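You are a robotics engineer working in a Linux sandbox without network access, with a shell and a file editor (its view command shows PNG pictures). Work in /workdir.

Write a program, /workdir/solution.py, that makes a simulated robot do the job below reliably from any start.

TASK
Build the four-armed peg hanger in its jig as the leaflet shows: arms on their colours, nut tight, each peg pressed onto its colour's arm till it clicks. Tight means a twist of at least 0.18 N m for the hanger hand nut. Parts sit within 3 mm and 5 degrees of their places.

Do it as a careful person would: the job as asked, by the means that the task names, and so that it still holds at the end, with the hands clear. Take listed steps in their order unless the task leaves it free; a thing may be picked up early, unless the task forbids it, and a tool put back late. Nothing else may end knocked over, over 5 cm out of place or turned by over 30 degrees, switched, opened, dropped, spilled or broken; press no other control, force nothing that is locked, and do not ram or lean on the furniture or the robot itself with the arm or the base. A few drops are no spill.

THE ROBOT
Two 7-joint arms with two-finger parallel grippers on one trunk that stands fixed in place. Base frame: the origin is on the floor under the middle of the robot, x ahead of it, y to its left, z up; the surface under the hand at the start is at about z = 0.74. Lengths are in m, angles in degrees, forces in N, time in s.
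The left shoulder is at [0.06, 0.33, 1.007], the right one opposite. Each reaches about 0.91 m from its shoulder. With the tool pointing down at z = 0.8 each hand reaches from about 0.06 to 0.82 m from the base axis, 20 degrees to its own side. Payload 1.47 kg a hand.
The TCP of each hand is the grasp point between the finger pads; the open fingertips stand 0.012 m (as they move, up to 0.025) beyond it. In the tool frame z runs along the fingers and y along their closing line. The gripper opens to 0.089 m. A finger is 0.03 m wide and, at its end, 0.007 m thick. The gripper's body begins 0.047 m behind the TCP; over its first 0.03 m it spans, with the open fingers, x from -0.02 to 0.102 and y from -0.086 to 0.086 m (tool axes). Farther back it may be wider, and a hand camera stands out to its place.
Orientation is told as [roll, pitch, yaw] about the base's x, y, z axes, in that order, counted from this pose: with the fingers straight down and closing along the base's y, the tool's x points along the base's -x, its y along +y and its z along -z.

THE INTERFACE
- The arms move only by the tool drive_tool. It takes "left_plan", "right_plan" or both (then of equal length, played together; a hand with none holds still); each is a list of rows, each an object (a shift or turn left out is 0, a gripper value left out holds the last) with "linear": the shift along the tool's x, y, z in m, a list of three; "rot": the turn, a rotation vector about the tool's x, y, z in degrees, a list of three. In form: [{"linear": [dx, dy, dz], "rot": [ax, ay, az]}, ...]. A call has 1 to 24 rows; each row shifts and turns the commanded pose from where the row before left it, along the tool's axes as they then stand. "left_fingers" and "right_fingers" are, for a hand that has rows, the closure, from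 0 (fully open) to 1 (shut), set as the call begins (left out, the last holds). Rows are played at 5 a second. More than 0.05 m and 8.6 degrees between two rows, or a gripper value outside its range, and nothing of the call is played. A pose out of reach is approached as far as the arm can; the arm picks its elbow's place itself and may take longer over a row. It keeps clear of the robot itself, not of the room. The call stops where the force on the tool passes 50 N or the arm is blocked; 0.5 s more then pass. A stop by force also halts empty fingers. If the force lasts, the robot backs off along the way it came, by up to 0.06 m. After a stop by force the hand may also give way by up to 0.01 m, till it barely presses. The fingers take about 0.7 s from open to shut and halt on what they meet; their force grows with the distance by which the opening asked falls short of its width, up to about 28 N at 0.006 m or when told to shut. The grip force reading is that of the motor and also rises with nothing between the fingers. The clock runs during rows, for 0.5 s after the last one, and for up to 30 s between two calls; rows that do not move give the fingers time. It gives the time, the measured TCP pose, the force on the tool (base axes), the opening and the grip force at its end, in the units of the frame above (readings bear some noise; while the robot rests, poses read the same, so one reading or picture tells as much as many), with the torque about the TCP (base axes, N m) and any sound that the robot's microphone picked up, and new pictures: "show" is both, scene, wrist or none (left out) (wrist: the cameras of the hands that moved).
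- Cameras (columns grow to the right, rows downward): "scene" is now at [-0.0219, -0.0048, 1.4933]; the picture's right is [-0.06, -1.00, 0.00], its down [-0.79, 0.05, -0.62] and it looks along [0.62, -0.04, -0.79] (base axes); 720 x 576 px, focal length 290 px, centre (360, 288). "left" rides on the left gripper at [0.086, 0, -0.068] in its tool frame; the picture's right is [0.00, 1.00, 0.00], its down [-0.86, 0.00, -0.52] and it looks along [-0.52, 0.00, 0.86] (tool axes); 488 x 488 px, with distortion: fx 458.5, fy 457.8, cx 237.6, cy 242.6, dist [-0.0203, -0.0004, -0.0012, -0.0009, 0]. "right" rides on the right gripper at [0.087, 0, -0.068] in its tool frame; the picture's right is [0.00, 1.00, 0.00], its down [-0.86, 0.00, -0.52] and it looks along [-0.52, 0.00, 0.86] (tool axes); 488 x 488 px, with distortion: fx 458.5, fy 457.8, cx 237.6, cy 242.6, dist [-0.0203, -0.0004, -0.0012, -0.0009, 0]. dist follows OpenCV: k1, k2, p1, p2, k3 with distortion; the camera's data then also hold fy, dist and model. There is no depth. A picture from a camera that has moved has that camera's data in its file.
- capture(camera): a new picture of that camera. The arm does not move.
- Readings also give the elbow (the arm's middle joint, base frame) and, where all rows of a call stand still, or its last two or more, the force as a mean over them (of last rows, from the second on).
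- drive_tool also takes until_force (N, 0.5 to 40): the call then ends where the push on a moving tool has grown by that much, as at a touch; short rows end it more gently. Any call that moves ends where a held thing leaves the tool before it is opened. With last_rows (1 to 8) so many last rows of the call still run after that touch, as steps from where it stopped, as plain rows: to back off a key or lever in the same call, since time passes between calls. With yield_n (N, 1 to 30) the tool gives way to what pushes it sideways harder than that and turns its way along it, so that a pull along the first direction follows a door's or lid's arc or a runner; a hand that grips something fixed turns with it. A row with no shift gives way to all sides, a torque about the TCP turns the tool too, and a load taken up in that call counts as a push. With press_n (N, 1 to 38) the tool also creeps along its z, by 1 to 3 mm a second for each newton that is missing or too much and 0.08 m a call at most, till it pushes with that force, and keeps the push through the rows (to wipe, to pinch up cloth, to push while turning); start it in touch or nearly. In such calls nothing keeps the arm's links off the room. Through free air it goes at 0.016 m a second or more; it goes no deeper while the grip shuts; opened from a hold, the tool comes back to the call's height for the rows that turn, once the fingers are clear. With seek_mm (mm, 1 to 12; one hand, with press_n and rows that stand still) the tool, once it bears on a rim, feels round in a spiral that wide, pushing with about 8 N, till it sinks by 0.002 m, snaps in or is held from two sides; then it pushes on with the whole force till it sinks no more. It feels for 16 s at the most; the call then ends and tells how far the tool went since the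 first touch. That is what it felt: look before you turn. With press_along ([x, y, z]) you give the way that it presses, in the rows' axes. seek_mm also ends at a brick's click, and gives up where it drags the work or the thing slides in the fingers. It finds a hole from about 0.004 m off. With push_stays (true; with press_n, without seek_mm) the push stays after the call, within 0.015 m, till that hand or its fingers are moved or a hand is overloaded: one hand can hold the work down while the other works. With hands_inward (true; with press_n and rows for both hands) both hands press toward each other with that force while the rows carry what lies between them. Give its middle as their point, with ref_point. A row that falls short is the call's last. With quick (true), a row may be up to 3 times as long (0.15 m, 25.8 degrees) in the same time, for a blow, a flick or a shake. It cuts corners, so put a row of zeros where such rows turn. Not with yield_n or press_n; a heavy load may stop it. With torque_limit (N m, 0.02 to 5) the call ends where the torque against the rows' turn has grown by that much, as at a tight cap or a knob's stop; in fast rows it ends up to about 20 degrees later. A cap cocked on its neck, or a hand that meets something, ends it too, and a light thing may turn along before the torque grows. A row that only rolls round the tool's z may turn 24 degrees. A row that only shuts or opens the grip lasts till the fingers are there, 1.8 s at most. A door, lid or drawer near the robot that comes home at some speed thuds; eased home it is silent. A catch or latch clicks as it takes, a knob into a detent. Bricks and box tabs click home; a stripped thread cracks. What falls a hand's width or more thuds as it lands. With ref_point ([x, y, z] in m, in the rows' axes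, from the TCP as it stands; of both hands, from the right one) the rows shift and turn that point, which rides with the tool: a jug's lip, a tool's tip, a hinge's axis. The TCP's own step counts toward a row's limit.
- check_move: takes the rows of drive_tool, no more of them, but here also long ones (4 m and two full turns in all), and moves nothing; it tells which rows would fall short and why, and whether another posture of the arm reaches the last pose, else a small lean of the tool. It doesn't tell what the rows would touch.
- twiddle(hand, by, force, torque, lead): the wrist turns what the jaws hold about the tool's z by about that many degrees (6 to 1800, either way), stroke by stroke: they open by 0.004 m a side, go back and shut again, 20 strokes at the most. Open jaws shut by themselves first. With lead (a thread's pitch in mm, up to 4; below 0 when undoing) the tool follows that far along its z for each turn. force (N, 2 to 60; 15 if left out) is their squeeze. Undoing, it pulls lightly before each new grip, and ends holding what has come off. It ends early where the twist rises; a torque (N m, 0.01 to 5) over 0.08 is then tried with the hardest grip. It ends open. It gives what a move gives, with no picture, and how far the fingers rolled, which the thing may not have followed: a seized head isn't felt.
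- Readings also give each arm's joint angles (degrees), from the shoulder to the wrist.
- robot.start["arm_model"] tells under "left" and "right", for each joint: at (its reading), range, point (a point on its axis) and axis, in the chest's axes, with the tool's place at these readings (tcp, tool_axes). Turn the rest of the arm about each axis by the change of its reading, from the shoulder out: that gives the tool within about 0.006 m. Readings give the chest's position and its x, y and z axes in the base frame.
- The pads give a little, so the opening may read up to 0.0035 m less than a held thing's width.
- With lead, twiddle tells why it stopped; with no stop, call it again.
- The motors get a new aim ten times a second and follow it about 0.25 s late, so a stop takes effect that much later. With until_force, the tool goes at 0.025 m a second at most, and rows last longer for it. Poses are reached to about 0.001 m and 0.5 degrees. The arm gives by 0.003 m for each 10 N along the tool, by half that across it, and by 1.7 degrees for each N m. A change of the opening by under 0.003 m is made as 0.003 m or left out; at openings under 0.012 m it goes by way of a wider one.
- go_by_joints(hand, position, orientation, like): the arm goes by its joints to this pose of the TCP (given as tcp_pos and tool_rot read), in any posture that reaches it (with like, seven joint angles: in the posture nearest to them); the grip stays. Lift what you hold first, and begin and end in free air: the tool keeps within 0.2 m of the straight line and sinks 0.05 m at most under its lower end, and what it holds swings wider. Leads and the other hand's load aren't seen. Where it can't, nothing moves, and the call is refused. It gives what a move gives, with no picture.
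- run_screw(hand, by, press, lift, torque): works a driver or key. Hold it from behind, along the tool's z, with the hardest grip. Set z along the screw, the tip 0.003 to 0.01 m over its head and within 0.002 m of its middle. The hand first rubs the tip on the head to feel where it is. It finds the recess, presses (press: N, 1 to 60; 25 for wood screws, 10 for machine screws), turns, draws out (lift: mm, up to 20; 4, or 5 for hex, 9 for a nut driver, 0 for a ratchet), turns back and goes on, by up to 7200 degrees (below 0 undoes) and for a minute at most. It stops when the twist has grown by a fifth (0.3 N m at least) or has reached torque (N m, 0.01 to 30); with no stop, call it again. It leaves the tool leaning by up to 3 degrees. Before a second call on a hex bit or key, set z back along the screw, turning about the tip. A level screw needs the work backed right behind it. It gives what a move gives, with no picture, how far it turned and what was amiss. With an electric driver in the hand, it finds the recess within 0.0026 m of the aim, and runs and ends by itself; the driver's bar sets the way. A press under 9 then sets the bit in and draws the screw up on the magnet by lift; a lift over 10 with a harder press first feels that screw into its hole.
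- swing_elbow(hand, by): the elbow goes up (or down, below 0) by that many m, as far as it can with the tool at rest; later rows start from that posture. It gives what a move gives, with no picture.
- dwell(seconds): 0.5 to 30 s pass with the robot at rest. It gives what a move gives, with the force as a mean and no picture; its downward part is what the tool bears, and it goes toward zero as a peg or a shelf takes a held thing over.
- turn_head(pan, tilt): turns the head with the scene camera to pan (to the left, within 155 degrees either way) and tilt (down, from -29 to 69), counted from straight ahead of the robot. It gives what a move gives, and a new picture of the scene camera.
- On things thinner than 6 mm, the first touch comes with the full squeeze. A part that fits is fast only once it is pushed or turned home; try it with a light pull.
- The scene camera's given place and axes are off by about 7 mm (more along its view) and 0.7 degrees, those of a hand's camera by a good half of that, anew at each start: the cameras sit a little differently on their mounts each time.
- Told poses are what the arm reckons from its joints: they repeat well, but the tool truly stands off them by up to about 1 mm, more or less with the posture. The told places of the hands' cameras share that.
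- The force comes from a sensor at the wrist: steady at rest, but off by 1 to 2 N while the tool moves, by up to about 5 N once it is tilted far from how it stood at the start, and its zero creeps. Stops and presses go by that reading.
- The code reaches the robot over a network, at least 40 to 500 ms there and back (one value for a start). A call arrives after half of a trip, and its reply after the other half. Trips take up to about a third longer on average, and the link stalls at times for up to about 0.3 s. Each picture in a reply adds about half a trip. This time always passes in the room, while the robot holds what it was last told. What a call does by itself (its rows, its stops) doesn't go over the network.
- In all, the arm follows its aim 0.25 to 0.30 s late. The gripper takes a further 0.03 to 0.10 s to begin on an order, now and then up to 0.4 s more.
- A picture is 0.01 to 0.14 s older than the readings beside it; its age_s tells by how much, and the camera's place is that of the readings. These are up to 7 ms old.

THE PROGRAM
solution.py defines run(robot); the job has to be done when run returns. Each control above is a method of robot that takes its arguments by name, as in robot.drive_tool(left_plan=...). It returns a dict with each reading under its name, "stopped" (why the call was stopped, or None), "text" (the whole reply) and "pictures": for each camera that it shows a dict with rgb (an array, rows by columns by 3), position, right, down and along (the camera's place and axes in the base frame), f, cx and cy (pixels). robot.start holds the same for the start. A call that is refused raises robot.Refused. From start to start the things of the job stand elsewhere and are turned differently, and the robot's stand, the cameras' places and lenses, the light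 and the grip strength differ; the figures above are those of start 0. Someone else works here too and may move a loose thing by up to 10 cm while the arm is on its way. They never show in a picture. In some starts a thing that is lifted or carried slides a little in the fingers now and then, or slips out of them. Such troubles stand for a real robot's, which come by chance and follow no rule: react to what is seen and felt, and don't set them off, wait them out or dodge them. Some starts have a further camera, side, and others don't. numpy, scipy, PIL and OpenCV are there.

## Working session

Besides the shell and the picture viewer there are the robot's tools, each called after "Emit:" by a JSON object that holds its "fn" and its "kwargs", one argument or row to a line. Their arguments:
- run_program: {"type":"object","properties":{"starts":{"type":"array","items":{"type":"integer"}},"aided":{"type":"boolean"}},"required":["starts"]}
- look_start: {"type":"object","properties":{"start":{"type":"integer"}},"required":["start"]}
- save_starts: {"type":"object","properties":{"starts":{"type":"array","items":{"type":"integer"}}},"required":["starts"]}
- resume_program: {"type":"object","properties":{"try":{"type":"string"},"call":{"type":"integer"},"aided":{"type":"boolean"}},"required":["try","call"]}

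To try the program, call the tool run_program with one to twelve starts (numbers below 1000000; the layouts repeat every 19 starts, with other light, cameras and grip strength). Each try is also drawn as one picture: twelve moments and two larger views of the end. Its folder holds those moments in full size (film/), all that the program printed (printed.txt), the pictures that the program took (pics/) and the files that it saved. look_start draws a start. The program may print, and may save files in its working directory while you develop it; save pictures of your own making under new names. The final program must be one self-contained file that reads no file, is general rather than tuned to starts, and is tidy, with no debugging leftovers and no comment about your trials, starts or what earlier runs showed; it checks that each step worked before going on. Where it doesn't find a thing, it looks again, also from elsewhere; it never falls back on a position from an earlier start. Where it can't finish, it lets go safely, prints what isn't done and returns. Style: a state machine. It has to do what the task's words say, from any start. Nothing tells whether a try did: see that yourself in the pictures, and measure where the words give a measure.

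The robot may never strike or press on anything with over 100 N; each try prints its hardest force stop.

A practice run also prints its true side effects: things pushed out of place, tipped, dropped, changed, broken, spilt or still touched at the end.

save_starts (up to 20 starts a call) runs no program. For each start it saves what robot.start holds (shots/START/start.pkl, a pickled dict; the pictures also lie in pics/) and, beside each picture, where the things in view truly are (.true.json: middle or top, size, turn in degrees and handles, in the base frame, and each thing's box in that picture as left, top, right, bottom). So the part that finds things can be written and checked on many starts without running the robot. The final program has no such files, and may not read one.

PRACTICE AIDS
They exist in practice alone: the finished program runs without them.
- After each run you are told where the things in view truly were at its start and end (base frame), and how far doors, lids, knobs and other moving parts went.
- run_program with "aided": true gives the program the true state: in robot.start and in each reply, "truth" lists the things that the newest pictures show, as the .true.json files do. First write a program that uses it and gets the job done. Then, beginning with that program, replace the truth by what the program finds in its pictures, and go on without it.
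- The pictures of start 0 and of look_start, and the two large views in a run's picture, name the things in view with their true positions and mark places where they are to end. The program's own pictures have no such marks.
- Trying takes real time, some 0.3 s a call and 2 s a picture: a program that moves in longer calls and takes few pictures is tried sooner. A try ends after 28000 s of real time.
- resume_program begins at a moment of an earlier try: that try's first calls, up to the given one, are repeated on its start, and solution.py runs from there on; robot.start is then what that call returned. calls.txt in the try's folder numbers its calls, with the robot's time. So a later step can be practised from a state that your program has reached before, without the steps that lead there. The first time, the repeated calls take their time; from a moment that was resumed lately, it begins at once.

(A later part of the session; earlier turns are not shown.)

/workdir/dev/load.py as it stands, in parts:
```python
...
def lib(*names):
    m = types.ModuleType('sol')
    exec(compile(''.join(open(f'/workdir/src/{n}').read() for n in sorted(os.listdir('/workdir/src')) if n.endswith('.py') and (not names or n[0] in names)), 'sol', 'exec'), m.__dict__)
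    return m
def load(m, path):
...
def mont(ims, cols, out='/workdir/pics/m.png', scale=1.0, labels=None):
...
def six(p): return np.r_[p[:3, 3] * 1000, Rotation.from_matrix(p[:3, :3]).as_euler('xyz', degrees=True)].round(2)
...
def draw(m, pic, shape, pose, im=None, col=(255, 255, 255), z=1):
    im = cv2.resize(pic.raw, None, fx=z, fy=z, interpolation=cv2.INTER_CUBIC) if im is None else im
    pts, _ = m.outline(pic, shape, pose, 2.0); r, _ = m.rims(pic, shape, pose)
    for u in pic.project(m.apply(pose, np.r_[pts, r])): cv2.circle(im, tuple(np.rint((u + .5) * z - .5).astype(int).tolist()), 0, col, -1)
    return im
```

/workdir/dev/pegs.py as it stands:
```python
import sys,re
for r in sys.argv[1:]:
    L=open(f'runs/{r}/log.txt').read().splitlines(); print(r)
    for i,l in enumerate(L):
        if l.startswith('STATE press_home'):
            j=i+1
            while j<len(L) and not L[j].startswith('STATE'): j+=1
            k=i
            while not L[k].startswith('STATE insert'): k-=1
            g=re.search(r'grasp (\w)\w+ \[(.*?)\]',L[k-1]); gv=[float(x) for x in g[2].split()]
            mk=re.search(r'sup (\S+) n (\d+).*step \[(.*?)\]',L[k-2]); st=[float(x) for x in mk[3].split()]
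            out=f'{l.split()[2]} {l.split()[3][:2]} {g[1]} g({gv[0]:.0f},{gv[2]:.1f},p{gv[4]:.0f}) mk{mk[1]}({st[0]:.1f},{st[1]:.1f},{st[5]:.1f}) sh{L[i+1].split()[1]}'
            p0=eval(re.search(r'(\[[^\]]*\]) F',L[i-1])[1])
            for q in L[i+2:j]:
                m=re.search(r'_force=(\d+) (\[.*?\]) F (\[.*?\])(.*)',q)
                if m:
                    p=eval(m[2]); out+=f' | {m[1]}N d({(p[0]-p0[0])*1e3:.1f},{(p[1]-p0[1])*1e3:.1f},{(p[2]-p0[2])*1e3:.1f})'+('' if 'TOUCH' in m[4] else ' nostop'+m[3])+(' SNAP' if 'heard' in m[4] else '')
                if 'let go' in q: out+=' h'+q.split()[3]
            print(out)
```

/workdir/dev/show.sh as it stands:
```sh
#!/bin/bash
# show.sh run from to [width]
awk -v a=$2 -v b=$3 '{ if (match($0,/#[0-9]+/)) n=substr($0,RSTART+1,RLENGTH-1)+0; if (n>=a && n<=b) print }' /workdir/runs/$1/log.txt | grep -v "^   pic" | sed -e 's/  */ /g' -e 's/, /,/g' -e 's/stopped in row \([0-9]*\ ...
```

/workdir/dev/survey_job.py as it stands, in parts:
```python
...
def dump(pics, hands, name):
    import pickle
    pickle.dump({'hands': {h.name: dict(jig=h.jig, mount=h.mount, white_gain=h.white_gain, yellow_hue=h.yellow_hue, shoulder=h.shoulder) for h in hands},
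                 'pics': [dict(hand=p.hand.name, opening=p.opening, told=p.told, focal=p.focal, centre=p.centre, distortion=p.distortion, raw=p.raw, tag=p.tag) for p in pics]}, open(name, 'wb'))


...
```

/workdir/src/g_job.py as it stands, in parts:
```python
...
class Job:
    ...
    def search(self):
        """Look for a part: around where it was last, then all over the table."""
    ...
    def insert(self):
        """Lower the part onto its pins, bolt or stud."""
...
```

```bash
cd /workdir && python3 - <<'E'
import json,glob
for s in (7,10,12,3,9,15,16,14):
    things={}
    for f in glob.glob(f'shots/{s}/pics/*.true.json'):
        d=json.load(open(f))
        L=d if isinstance(d,list) else d.get('things',d)
        for t in L:
            if 'peg' not in t['name'].split()[-1]: things[t['name']]=t
    print(s)
    for n,t in things.items(): print('  ',{k:v for k,v in t.items() if k!='box'})
E
```

```text
7
   {'name': 'pink hanger arm', 'centre': [0.485, -0.304, 0.762], 'size': [0.149, 0.018, 0.017], 'yaw': 65.0, 'tilt': 0, 'foot_top_z': [0.754, 0.771]}
   {'name': 'yellow hanger arm', 'centre': [0.471, 0.15, 0.762], 'size': [0.149, 0.018, 0.017], 'yaw': 0.0, 'tilt': 0, 'foot_top_z': [0.754, 0.771]}
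   {'name': 'blue hanger arm', 'centre': [0.555, 0.22, 0.762], 'size': [0.149, 0.018, 0.017], 'yaw': -5.0, 'tilt': 0, 'foot_top_z': [0.754, 0.771]}
   {'name': 'green hanger arm', 'centre': [0.591, -0.084, 0.747], 'size': [0.149, 0.018, 0.017], 'yaw': -90.0, 'tilt': 137, 'foot_top_z': [0.735, 0.76]}
   {'name': 'hanger clamp plate', 'centre': [0.446, 0.311, 0.761], 'size': [0.088, 0.088, 0.014], 'yaw': 149.0, 'tilt': 0, 'foot_top_z': [0.754, 0.768]}
   {'name': 'hanger hand nut', 'centre': [0.382, -0.403, 0.762], 'size': [0.032, 0.032, 0.016], 'yaw': 97.0, 'tilt': 0, 'foot_top_z': [0.754, 0.77]}
10
   {'name': 'pink hanger arm', 'centre': [0.671, -0.265, 0.762], 'size': [0.149, 0.018, 0.017], 'yaw': 0.0, 'tilt': 0, 'foot_top_z': [0.754, 0.771]}
   {'name': 'yellow hanger arm', 'centre': [0.793, 0.006, 0.747], 'size': [0.149, 0.018, 0.017], 'yaw': 93.0, 'tilt': 137, 'foot_top_z': [0.735, 0.76]}
   {'name': 'blue hanger arm', 'centre': [0.671, 0.205, 0.762], 'size': [0.149, 0.018, 0.017], 'yaw': 0.0, 'tilt': 0, 'foot_top_z': [0.754, 0.771]}
   {'name': 'green hanger arm', 'centre': [0.625, -0.163, 0.762], 'size': [0.149, 0.018, 0.017], 'yaw': 57.0, 'tilt': 0, 'foot_top_z': [0.754, 0.771]}
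   {'name': 'hanger clamp plate', 'centre': [0.745, 0.299, 0.761], 'size': [0.088, 0.088, 0.014], 'yaw': -62.0, 'tilt': 0, 'foot_top_z': [0.754, 0.768]}
   {'name': 'hanger hand nut', 'centre': [0.737, -0.37, 0.762], 'size': [0.032, 0.032, 0.016], 'yaw': 82.0, 'tilt': 0, 'foot_top_z': [0.754, 0.77]}
12
   {'name': 'pink hanger arm', 'centre': [0.548, -0.281, 0.762], 'size': [0.149, 0.018, 0.017], 'yaw': 177.0, 'tilt': 0, 'foot_top_z': [0.754, 0.771]}
   {'name': 'yellow hanger arm', 'centre': [0.586, 0.155, 0.747], 'size': [0.149, 0.018, 0.017], 'yaw': 95.0, 'tilt': 137, 'foot_top_z': [0.735, 0.76]}
   {'name': 'blue hanger arm', 'centre': [0.493, 0.154, 0.762], 'size': [0.149, 0.018, 0.017], 'yaw': -122.0, 'tilt': 0, 'foot_top_z': [0.754, 0.771]}
   {'name': 'green hanger arm', 'centre': [0.281, 0.008, 0.762], 'size': [0.149, 0.018, 0.017], 'yaw': -147.0, 'tilt': 0, 'foot_top_z': [0.754, 0.771]}
   {'name': 'hanger clamp plate', 'centre': [0.515, 0.352, 0.761], 'size': [0.088, 0.088, 0.014], 'yaw': 103.0, 'tilt': 19, 'foot_top_z': [0.737, 0.784]}
   {'name': 'hanger hand nut', 'centre': [0.438, -0.385, 0.762], 'size': [0.032, 0.032, 0.016], 'yaw': -101.0, 'tilt': 0, 'foot_top_z': [0.754, 0.77]}
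3
   {'name': 'pink hanger arm', 'centre': [0.571, -0.265, 0.762], 'size': [0.149, 0.018, 0.017], 'yaw': 0.0, 'tilt': 0, 'foot_top_z': [0.754, 0.771]}
   {'name': 'yellow hanger arm', 'centre': [0.571, 0.15, 0.762], 'size': [0.149, 0.018, 0.017], 'yaw': 0.0, 'tilt': 0, 'foot_top_z': [0.754, 0.771]}
   {'name': 'blue hanger arm', 'centre': [0.671, 0.027, 0.759], 'size': [0.149, 0.018, 0.017], 'yaw': -102.0, 'tilt': 26, 'foot_top_z': [0.74, 0.777]}
   {'name': 'green hanger arm', 'centre': [0.5, -0.147, 0.762], 'size': [0.149, 0.018, 0.017], 'yaw': -167.0, 'tilt': 0, 'foot_top_z': [0.754, 0.771]}
   {'name': 'hanger clamp plate', 'centre': [0.635, 0.348, 0.761], 'size': [0.088, 0.088, 0.014], 'yaw': 30.0, 'tilt': 0, 'foot_top_z': [0.754, 0.768]}
   {'name': 'hanger hand nut', 'centre': [0.351, -0.402, 0.756], 'size': [0.032, 0.032, 0.016], 'yaw': 27.0, 'tilt': 46, 'foot_top_z': [0.736, 0.777]}
9
   {'name': 'pink hanger arm', 'centre': [0.521, -0.265, 0.762], 'size': [0.149, 0.018, 0.017], 'yaw': 0.0, 'tilt': 0, 'foot_top_z': [0.754, 0.771]}
   {'name': 'yellow hanger arm', 'centre': [0.622, 0.057, 0.757], 'size': [0.149, 0.018, 0.017], 'yaw': -98.0, 'tilt': 30, 'foot_top_z': [0.74, 0.775]}
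   {'name': 'blue hanger arm', 'centre': [0.521, 0.205, 0.762], 'size': [0.149, 0.018, 0.017], 'yaw': 0.0, 'tilt': 0, 'foot_top_z': [0.754, 0.771]}
   {'name': 'green hanger arm', 'centre': [0.475, -0.172, 0.762], 'size': [0.149, 0.018, 0.017], 'yaw': 170.0, 'tilt': 0, 'foot_top_z': [0.754, 0.771]}
   {'name': 'hanger clamp plate', 'centre': [0.525, 0.363, 0.758], 'size': [0.088, 0.088, 0.014], 'yaw': -103.0, 'tilt': 15, 'foot_top_z': [0.738, 0.778]}
   {'name': 'hanger hand nut', 'centre': [0.364, -0.431, 0.748], 'size': [0.032, 0.032, 0.016], 'yaw': 8.0, 'tilt': 0, 'foot_top_z': [0.74, 0.756]}
15
   {'name': 'pink hanger arm', 'centre': [0.601, -0.312, 0.762], 'size': [0.149, 0.018, 0.017], 'yaw': -23.0, 'tilt': 0, 'foot_top_z': [0.754, 0.771]}
   {'name': 'yellow hanger arm', 'centre': [0.67, 0.214, 0.761], 'size': [0.149, 0.018, 0.017], 'yaw': -167.0, 'tilt': 10, 'foot_top_z': [0.74, 0.782]}
   {'name': 'blue hanger arm', 'centre': [0.571, 0.155, 0.762], 'size': [0.149, 0.018, 0.017], 'yaw': 0.0, 'tilt': 0, 'foot_top_z': [0.754, 0.771]}
   {'name': 'green hanger arm', 'centre': [0.637, -0.118, 0.762], 'size': [0.149, 0.018, 0.017], 'yaw': -134.0, 'tilt': 0, 'foot_top_z': [0.754, 0.771]}
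   {'name': 'hanger clamp plate', 'centre': [0.481, 0.31, 0.758], 'size': [0.088, 0.088, 0.014], 'yaw': -71.0, 'tilt': 16, 'foot_top_z': [0.737, 0.78]}
   {'name': 'hanger hand nut', 'centre': [0.468, -0.451, 0.762], 'size': [0.032, 0.032, 0.016], 'yaw': -8.0, 'tilt': 0, 'foot_top_z': [0.754, 0.77]}
16
   {'name': 'pink hanger arm', 'centre': [0.655, -0.314, 0.762], 'size': [0.149, 0.018, 0.017], 'yaw': 2.0, 'tilt': 0, 'foot_top_z': [0.754, 0.771]}
   {'name': 'yellow hanger arm', 'centre': [0.621, 0.1, 0.762], 'size': [0.149, 0.018, 0.017], 'yaw': 0.0, 'tilt': 0, 'foot_top_z': [0.754, 0.771]}
   {'name': 'blue hanger arm', 'centre': [0.621, 0.155, 0.762], 'size': [0.149, 0.018, 0.017], 'yaw': 0.0, 'tilt': 0, 'foot_top_z': [0.754, 0.771]}
   {'name': 'green hanger arm', 'centre': [0.397, -0.068, 0.759], 'size': [0.149, 0.018, 0.017], 'yaw': -62.0, 'tilt': 15, 'foot_top_z': [0.74, 0.778]}
   {'name': 'hanger clamp plate', 'centre': [0.473, 0.295, 0.761], 'size': [0.088, 0.088, 0.014], 'yaw': 10.0, 'tilt': 0, 'foot_top_z': [0.754, 0.768]}
   {'name': 'hanger hand nut', 'centre': [0.555, -0.391, 0.762], 'size': [0.032, 0.032, 0.016], 'yaw': 28.0, 'tilt': 0, 'foot_top_z': [0.754, 0.77]}
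14
   {'name': 'pink hanger arm', 'centre': [0.692, -0.326, 0.762], 'size': [0.149, 0.018, 0.017], 'yaw': -178.0, 'tilt': 0, 'foot_top_z': [0.754, 0.771]}
   {'name': 'yellow hanger arm', 'centre': [0.621, 0.1, 0.762], 'size': [0.149, 0.018, 0.017], 'yaw': 0.0, 'tilt': 0, 'foot_top_z': [0.754, 0.771]}
   {'name': 'blue hanger arm', 'centre': [0.621, 0.155, 0.762], 'size': [0.149, 0.018, 0.017], 'yaw': 0.0, 'tilt': 0, 'foot_top_z': [0.754, 0.771]}
   {'name': 'green hanger arm', 'centre': [0.621, -0.26, 0.762], 'size': [0.149, 0.018, 0.017], 'yaw': 0.0, 'tilt': 0, 'foot_top_z': [0.754, 0.771]}
   {'name': 'hanger clamp plate', 'centre': [0.635, 0.313, 0.758], 'size': [0.088, 0.088, 0.014], 'yaw': 168.0, 'tilt': 15, 'foot_top_z': [0.738, 0.778]}
   {'name': 'hanger hand nut', 'centre': [0.521, -0.473, 0.755], 'size': [0.032, 0.032, 0.016], 'yaw': 67.0, 'tilt': 34, 'foot_top_z': [0.737, 0.773]}
```

```bash
cd /workdir && cat > dev/t6.py <<'E'
import sys; sys.path.insert(0,'dev')
from load import *
m=lib()
ims=[]
for run,ids in (('009_start26',[46,47,48]),('009_start29',[44]),('009_start22',[58,59])):
    hands,pics,d=load(m,f'runs/{run}/dump.pkl')
    for i in ids: ims.append(pics[i].raw); print(run,i,six(pics[i].camera))
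mont(ims,3)
E
python3 dev/t6.py
```

```text
009_start26 46 [ 128.18 -139.63   71.47  149.01   -0.2   150.07]
009_start26 47 [ 221.48  -98.47   88.92  160.77   -0.25 -134.67]
009_start26 48 [129.21  31.16  71.89 148.9    0.12  29.92]
009_start29 44 [201.91  36.57  98.7  173.16   0.13 -90.47]
009_start22 58 [-186.39 -465.14   79.09  148.81   -0.11  164.69]
009_start22 59 [ -63.66 -344.57   78.31  148.57    0.11  -75.07]
```

View /workdir/pics/m.png

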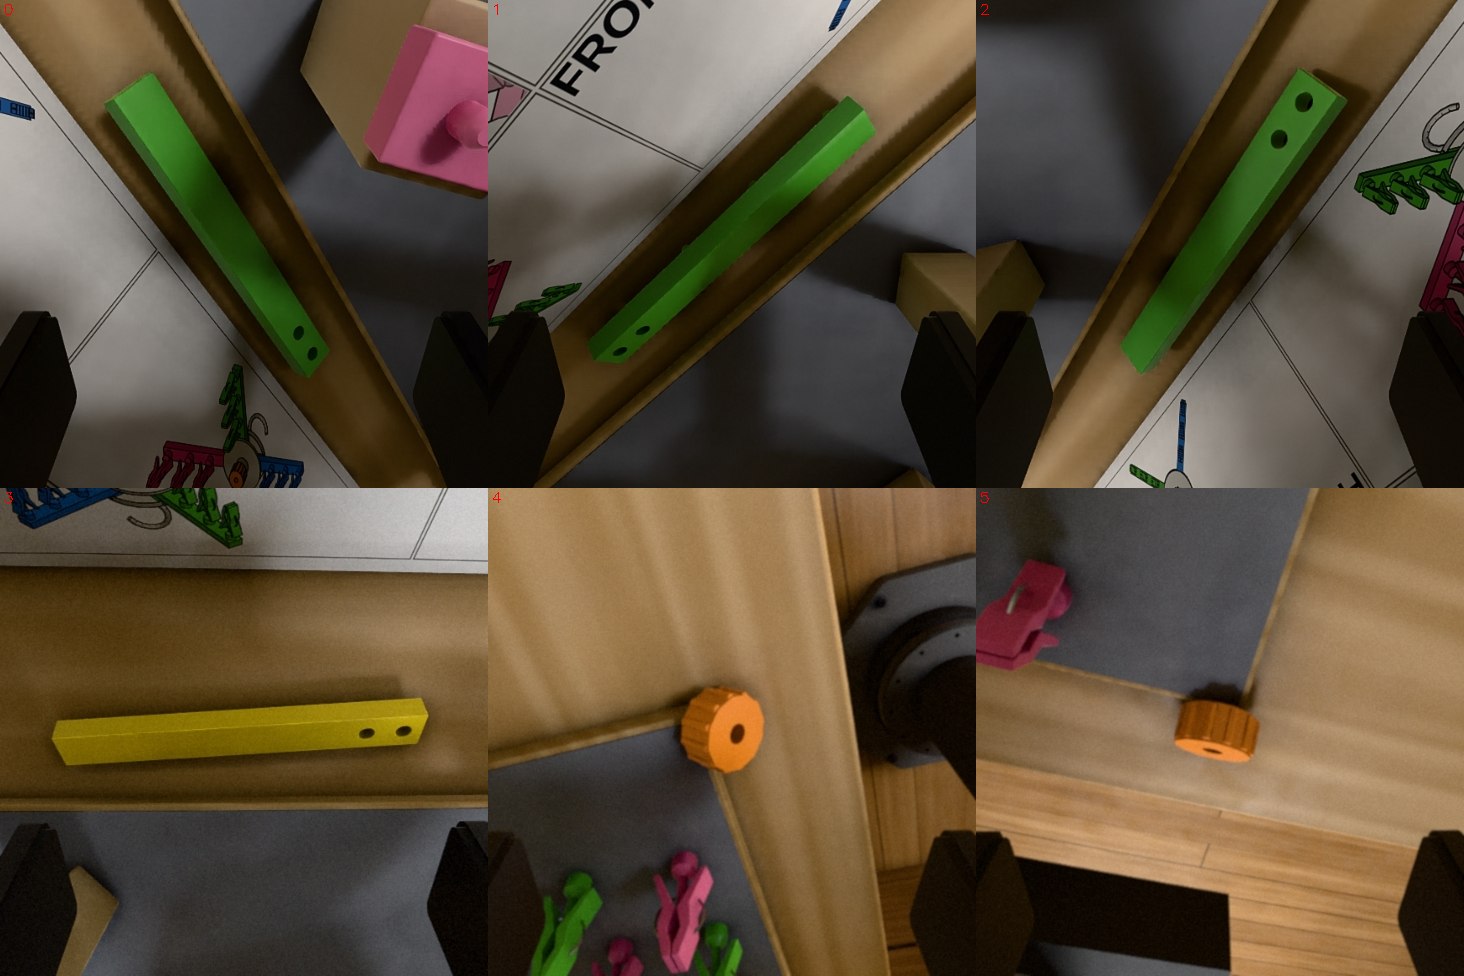

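```bash
cd /workdir && dev/show.sh 009_start28 138 151 260; cat > dev/t6.py <<'E'
import sys; sys.path.insert(0,'dev')
from load import *
m=lib()
hands,pics,d=load(m,f'runs/009_start28/dump.pkl')
ims=[pics[i].raw for i in (37,38,39,40)]
for M in d['measures']:
    if M['pics']==[41]: ims.append(draw(m,pics[41],m.ARM,M['fit'][0]))
mont(ims,3)
E
python3 dev/t6.py
```

```text
 recognise yellow arm pics [37,38,39] clump 4601 [158. 83. -86.] sup 0.93 n 631 pose [156.52 86.8 -89.25 -30.79 -4.24 -97.6 ]
STATE plan #138 yellow arm
 grasp left [ 51.15 0. 29.69 180. -14. 180. ] skew 24 w 0.018000000000000002 cpu 0.1
STATE pick #138 yellow arm
 #139 t218.4 l 12 fingers=0.57 [0.6243,0.0378,0.8843] F [0.3,0.4,-0.2] T [-0.07,0.04,0.01] w 0.0375 0.0 
 #140 t221.4 l 12 fingers=0.57 [0.6232,0.0182,0.8843] F [0.3,0.3,0.0] T [-0.06,0.04,0.01] w 0.0375 0.4 
 #141 t224.6 l 13 fingers=0.57 [0.6206,-0.0003,0.8262] F [-0.1,0.4,-0.1] T [-0.09,-0.02,0.0] w 0.0375 0.0 
 measure yellow arm pics [40] sup 1.00 n 169 pose [157.15 86.13 -89.94 -29.85 -4.13 -97.56] step [ 0.53 0.99 -0.26 0.94 0.08 0.09]
 #143 t225.8 l 2 [0.6171,0.002,0.8034] F [0.3,0.4,-0.1] T [-0.07,0.04,0.01] w 0.0375 0.0 
 #144 t226.8 l 2 [0.618,0.0015,0.8032] F [-0.1,0.6,-0.2] T [-0.1,-0.01,0.0] w 0.0375 0.0 
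 #145 t228.6 l 6 l_force=5 [0.6161,0.0047,0.7813] F [-0.3,0.2,0.1] T [-0.09,-0.06,0.0] w 0.0375 0.1 
 #146 t229.6 l 2 [0.6164,0.0053,0.7818] F [-0.1,0.6,0.3] T [-0.11,-0.03,0.0] w 0.0375 0.0 
 #147 t231.0 l 2 fingers=1.0 [0.6164,0.0052,0.7819] F [-0.2,0.6,0.3] T [-0.13,0.01,0.0] w 0.0205 28.1 
 #148 t232.3 l 3 l_force=12 [0.6161,0.0058,0.7963] F [0.4,0.9,-0.3] T [-0.15,0.06,0.02] w 0.0205 27.8 
 #149 t233.3 l 2 [0.6168,0.0058,0.8167] F [0.0,0.3,0.0] T [-0.07,-0.01,0.0] w 0.0205 28.4 
 measure yellow arm pics [41] sup 0.32 n 54 pose [159.93 86.41 -56.09 -6.07 -4.12 -97.58] step [ 0. 0.68 0. 0.28 0. -0.04]
 measure yellow arm pics [41] sup 0.60 n 96 pose [160.41 90.11 -49.94 -6.44 -2.42 -97.71] step [ 4. 0.13 -4.12 0.65 1.71 -0. ]
 grasp left [ 54.24 -0.28 24.95 179.36 -12.01 179.99] skew 23 w 0.018000000000000002 cpu 0.2
STATE deliver #150 yellow arm
 grasp left [ 54.24 -0.28 24.95 179.36 -12.01 179.99] skew 23 w 0.018000000000000002 cpu 0.0
STATE set_down #150 yellow arm
TROUBLE Trouble there is no place to lay it down
STATE recover #150 yellow arm
 #151 t235.1 l 3 [0.6162,0.0061,0.8412] F [0.0,0.4,-0.4] T [-0.07,0.01,0.0] w 0.0205 28.2 
STATE deliver #151 yellow arm
 grasp left [ 54.24 -0.28 24.95 179.36 -12.01 179.99] skew 23 w 0.018000000000000002 cpu 0.0
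STATE set_down #151 yellow arm
TROUBLE Trouble there is no place to lay it down
STATE recover #151 yellow arm
```

View /workdir/pics/m.png

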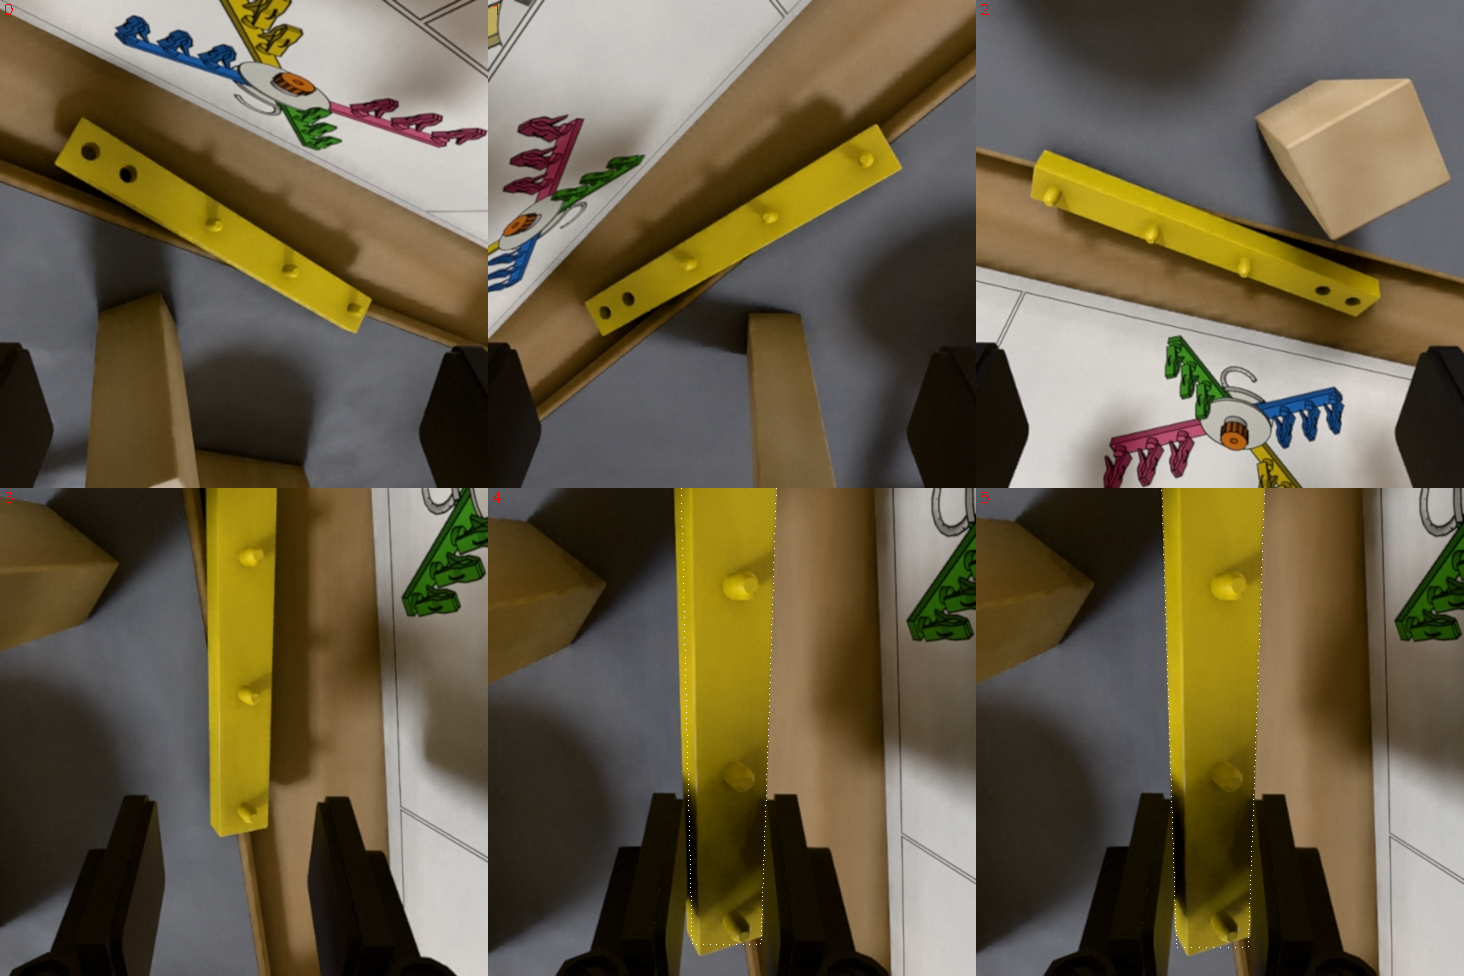

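```bash
cd /workdir && for r in 21 33; do echo == $r; grep -n "measure .* arm\|STATE tighten\|STATE review\|STATE press" runs/009_start$r/log.txt | awk '/STATE tighten/{f=1} f||/step/' | sed -e 's/  */ /g' | python3 -c "
import sys,re
N={'yellow':45,'blue':135,'green':-135,'pink':-45}
out=[]
for l in sys.stdin:
    m=re.search(r'measure (\w+) arm pics \[(.*?)\] sup (\S+) n (\d+) pose \[(.*?)\]',l)
    if m:
        v=[float(x) for x in m[5].split()]
        if abs(v[2])<1.5 and abs(v[5]-N[m[1]])<8:
            import math
            a=math.radians(N[m[1]]); r=v[0]*math.cos(a)+v[1]*math.sin(a)-88.5; t=-v[0]*math.sin(a)+v[1]*math.cos(a)
            out.append(f'{m[1][0]}(r{r:.1f} t{t:.1f} a{v[5]-N[m[1]]:.1f} s{m[3]})')
    else: out.append(l.split()[1][:5])
print(' '.join(out))
"; done; python3 dev/pegs.py 009_start21 | cut -c1-170; grep -A3 "twiddle" runs/009_start21/log.txt | grep twiddle | cut -c1-600
```

```text
== 21
g(r0.1 t-0.1 a-0.2 s0.97) b(r-0.0 t0.4 a0.2 s1.00) y(r-0.2 t-0.3 a-0.1 s0.90) p(r0.4 t-0.1 a0.1 s1.00) tight p(r-0.7 t0.3 a0.4 s1.00) press p(r0.6 t1.2 a1.2 s0.90) press p(r0.4 t1.3 a1.6 s0.95) press y(r-1.1 t-1.5 a-1.0 s0.75) press y(r0.3 t-1.4 a-0.7 s0.83) press y(r-0.2 t-0.9 a-1.9 s1.00) press b(r0.3 t-1.1 a-1.2 s0.99) press b(r-0.0 t-0.8 a-1.5 s0.99) press b(r-0.1 t-1.5 a-1.7 s1.00) press g(r0.1 t-0.7 a-1.0 s1.00) press g(r0.0 t-1.2 a-0.6 s1.00) press g(r0.1 t-1.3 a-0.4 s1.00) press revie y(r0.8 t-2.0 a-1.7 s0.99) b(r-0.0 t-3.4 a-2.2 s0.99) g(r-1.5 t-1.7 a-0.6 s0.99) p(r0.2 t1.6 a0.8 s0.99)
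== 33
g(r-0.6 t0.5 a0.2 s1.00) b(r-0.9 t-0.9 a0.1 s0.99) y(r0.8 t-0.1 a0.1 s1.00) p(r-0.6 t0.5 a-0.1 s1.00) tight p(r-0.5 t0.1 a-0.0 s1.00) press p(r-0.5 t0.8 a0.3 s1.00) press p(r-0.7 t1.7 a1.1 s1.00) press y(r1.0 t-1.5 a-1.4 s1.00) press y(r-0.1 t-1.2 a-1.4 s1.00) press y(r0.7 t-1.9 a-2.2 s1.00) press b(r0.1 t-2.5 a-1.3 s1.00) press b(r-0.9 t-2.0 a-1.3 s1.00) press b(r-0.9 t-1.4 a-1.1 s1.00) press g(r-0.9 t-1.2 a-1.3 s1.00) press g(r-0.7 t-1.6 a-0.8 s1.00) press g(r-0.6 t-0.5 a0.2 s1.00) press revie y(r1.4 t-1.9 a-2.0 s0.98) b(r-0.6 t-3.1 a-1.7 s1.00) g(r-2.1 t-0.7 a-0.1 s0.99) p(r-0.4 t2.3 a0.9 s0.99)
009_start21
#267 pi r g(0,56.0,p-0) mk1.00(-1.1,0.4,0.2) sh4.26 | 30N d(1.2,0.3,-5.3) SNAP h-1.03
#287 pi r g(3,55.7,p12) mk0.90(0.2,1.3,1.1) sh5.04 | 30N d(0.8,0.0,-7.2) SNAP h-2.13
#306 pi l g(-0,55.1,p-0) mk0.95(-0.0,1.4,1.5) sh4.72 | 30N d(0.5,-0.8,-6.3) SNAP h-1.58
#330 ye l g(-0,55.8,p0) mk0.75(-0.9,-1.2,-0.9) sh6.12 | 30N d(0.8,-0.1,-7.0) SNAP h-0.88
#351 ye l g(0,55.6,p0) mk0.83(0.5,-1.1,-0.6) sh5.45 | 30N d(0.3,-0.3,-6.7) SNAP h-1.25
#374 ye l g(-3,53.8,p23) mk1.00(-0.0,-0.6,-1.8) sh4.62 | 30N d(0.5,0.5,-5.1) SNAP h-0.46
#397 bl l g(0,55.8,p-0) mk0.99(0.3,-1.5,-1.5) sh3.81 | 30N d(0.4,-0.4,-4.9) SNAP h-1.09
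#419 bl l g(3,55.3,p12) mk0.99(-0.0,-1.2,-1.7) sh4.84 | 30N d(0.6,-0.6,-5.4) SNAP h-0.55
#443 bl r g(1,55.6,p-0) mk1.00(-0.1,-1.9,-1.9) sh5.29 | 30N d(0.9,0.2,-6.3) SNAP h-1.01
#467 gr r g(0,55.4,p0) mk1.00(-0.0,-0.6,-0.8) sh4.45 | 30N d(1.1,0.5,-5.5) SNAP h-1.05
#489 gr r g(3,55.5,p12) mk1.00(-0.0,-1.2,-0.3) sh5.53 | 30N d(1.4,0.9,-7.0) SNAP h-1.46
#513 gr r g(-6,54.5,p24) mk1.00(-0.0,-1.2,-0.2) sh5.23 | 30N d(0.8,0.1,-6.1) SNAP h-0.87
    #245 t488.6 r twiddle by=1800 force=15 torque=0.27 lead=1.5 [0.461, -0.0281, 0.8931] F [0.1, 0.2, 0.3] T [-0.02, 0.01, 0.0] w 0.0469 0.0 fingers rolled: 1010.0 | strokes: 7
    #246 t535.0 r twiddle by=1800 force=15 torque=0.27 lead=1.5 [0.461, -0.0291, 0.8926] F [0.0, 0.4, 0.4] T [-0.05, 0.0, -0.01] w 0.0459 0.1 fingers rolled: 419.0 | strokes: 5 | stopped: the twist at the wrist rose to the torque asked for
```

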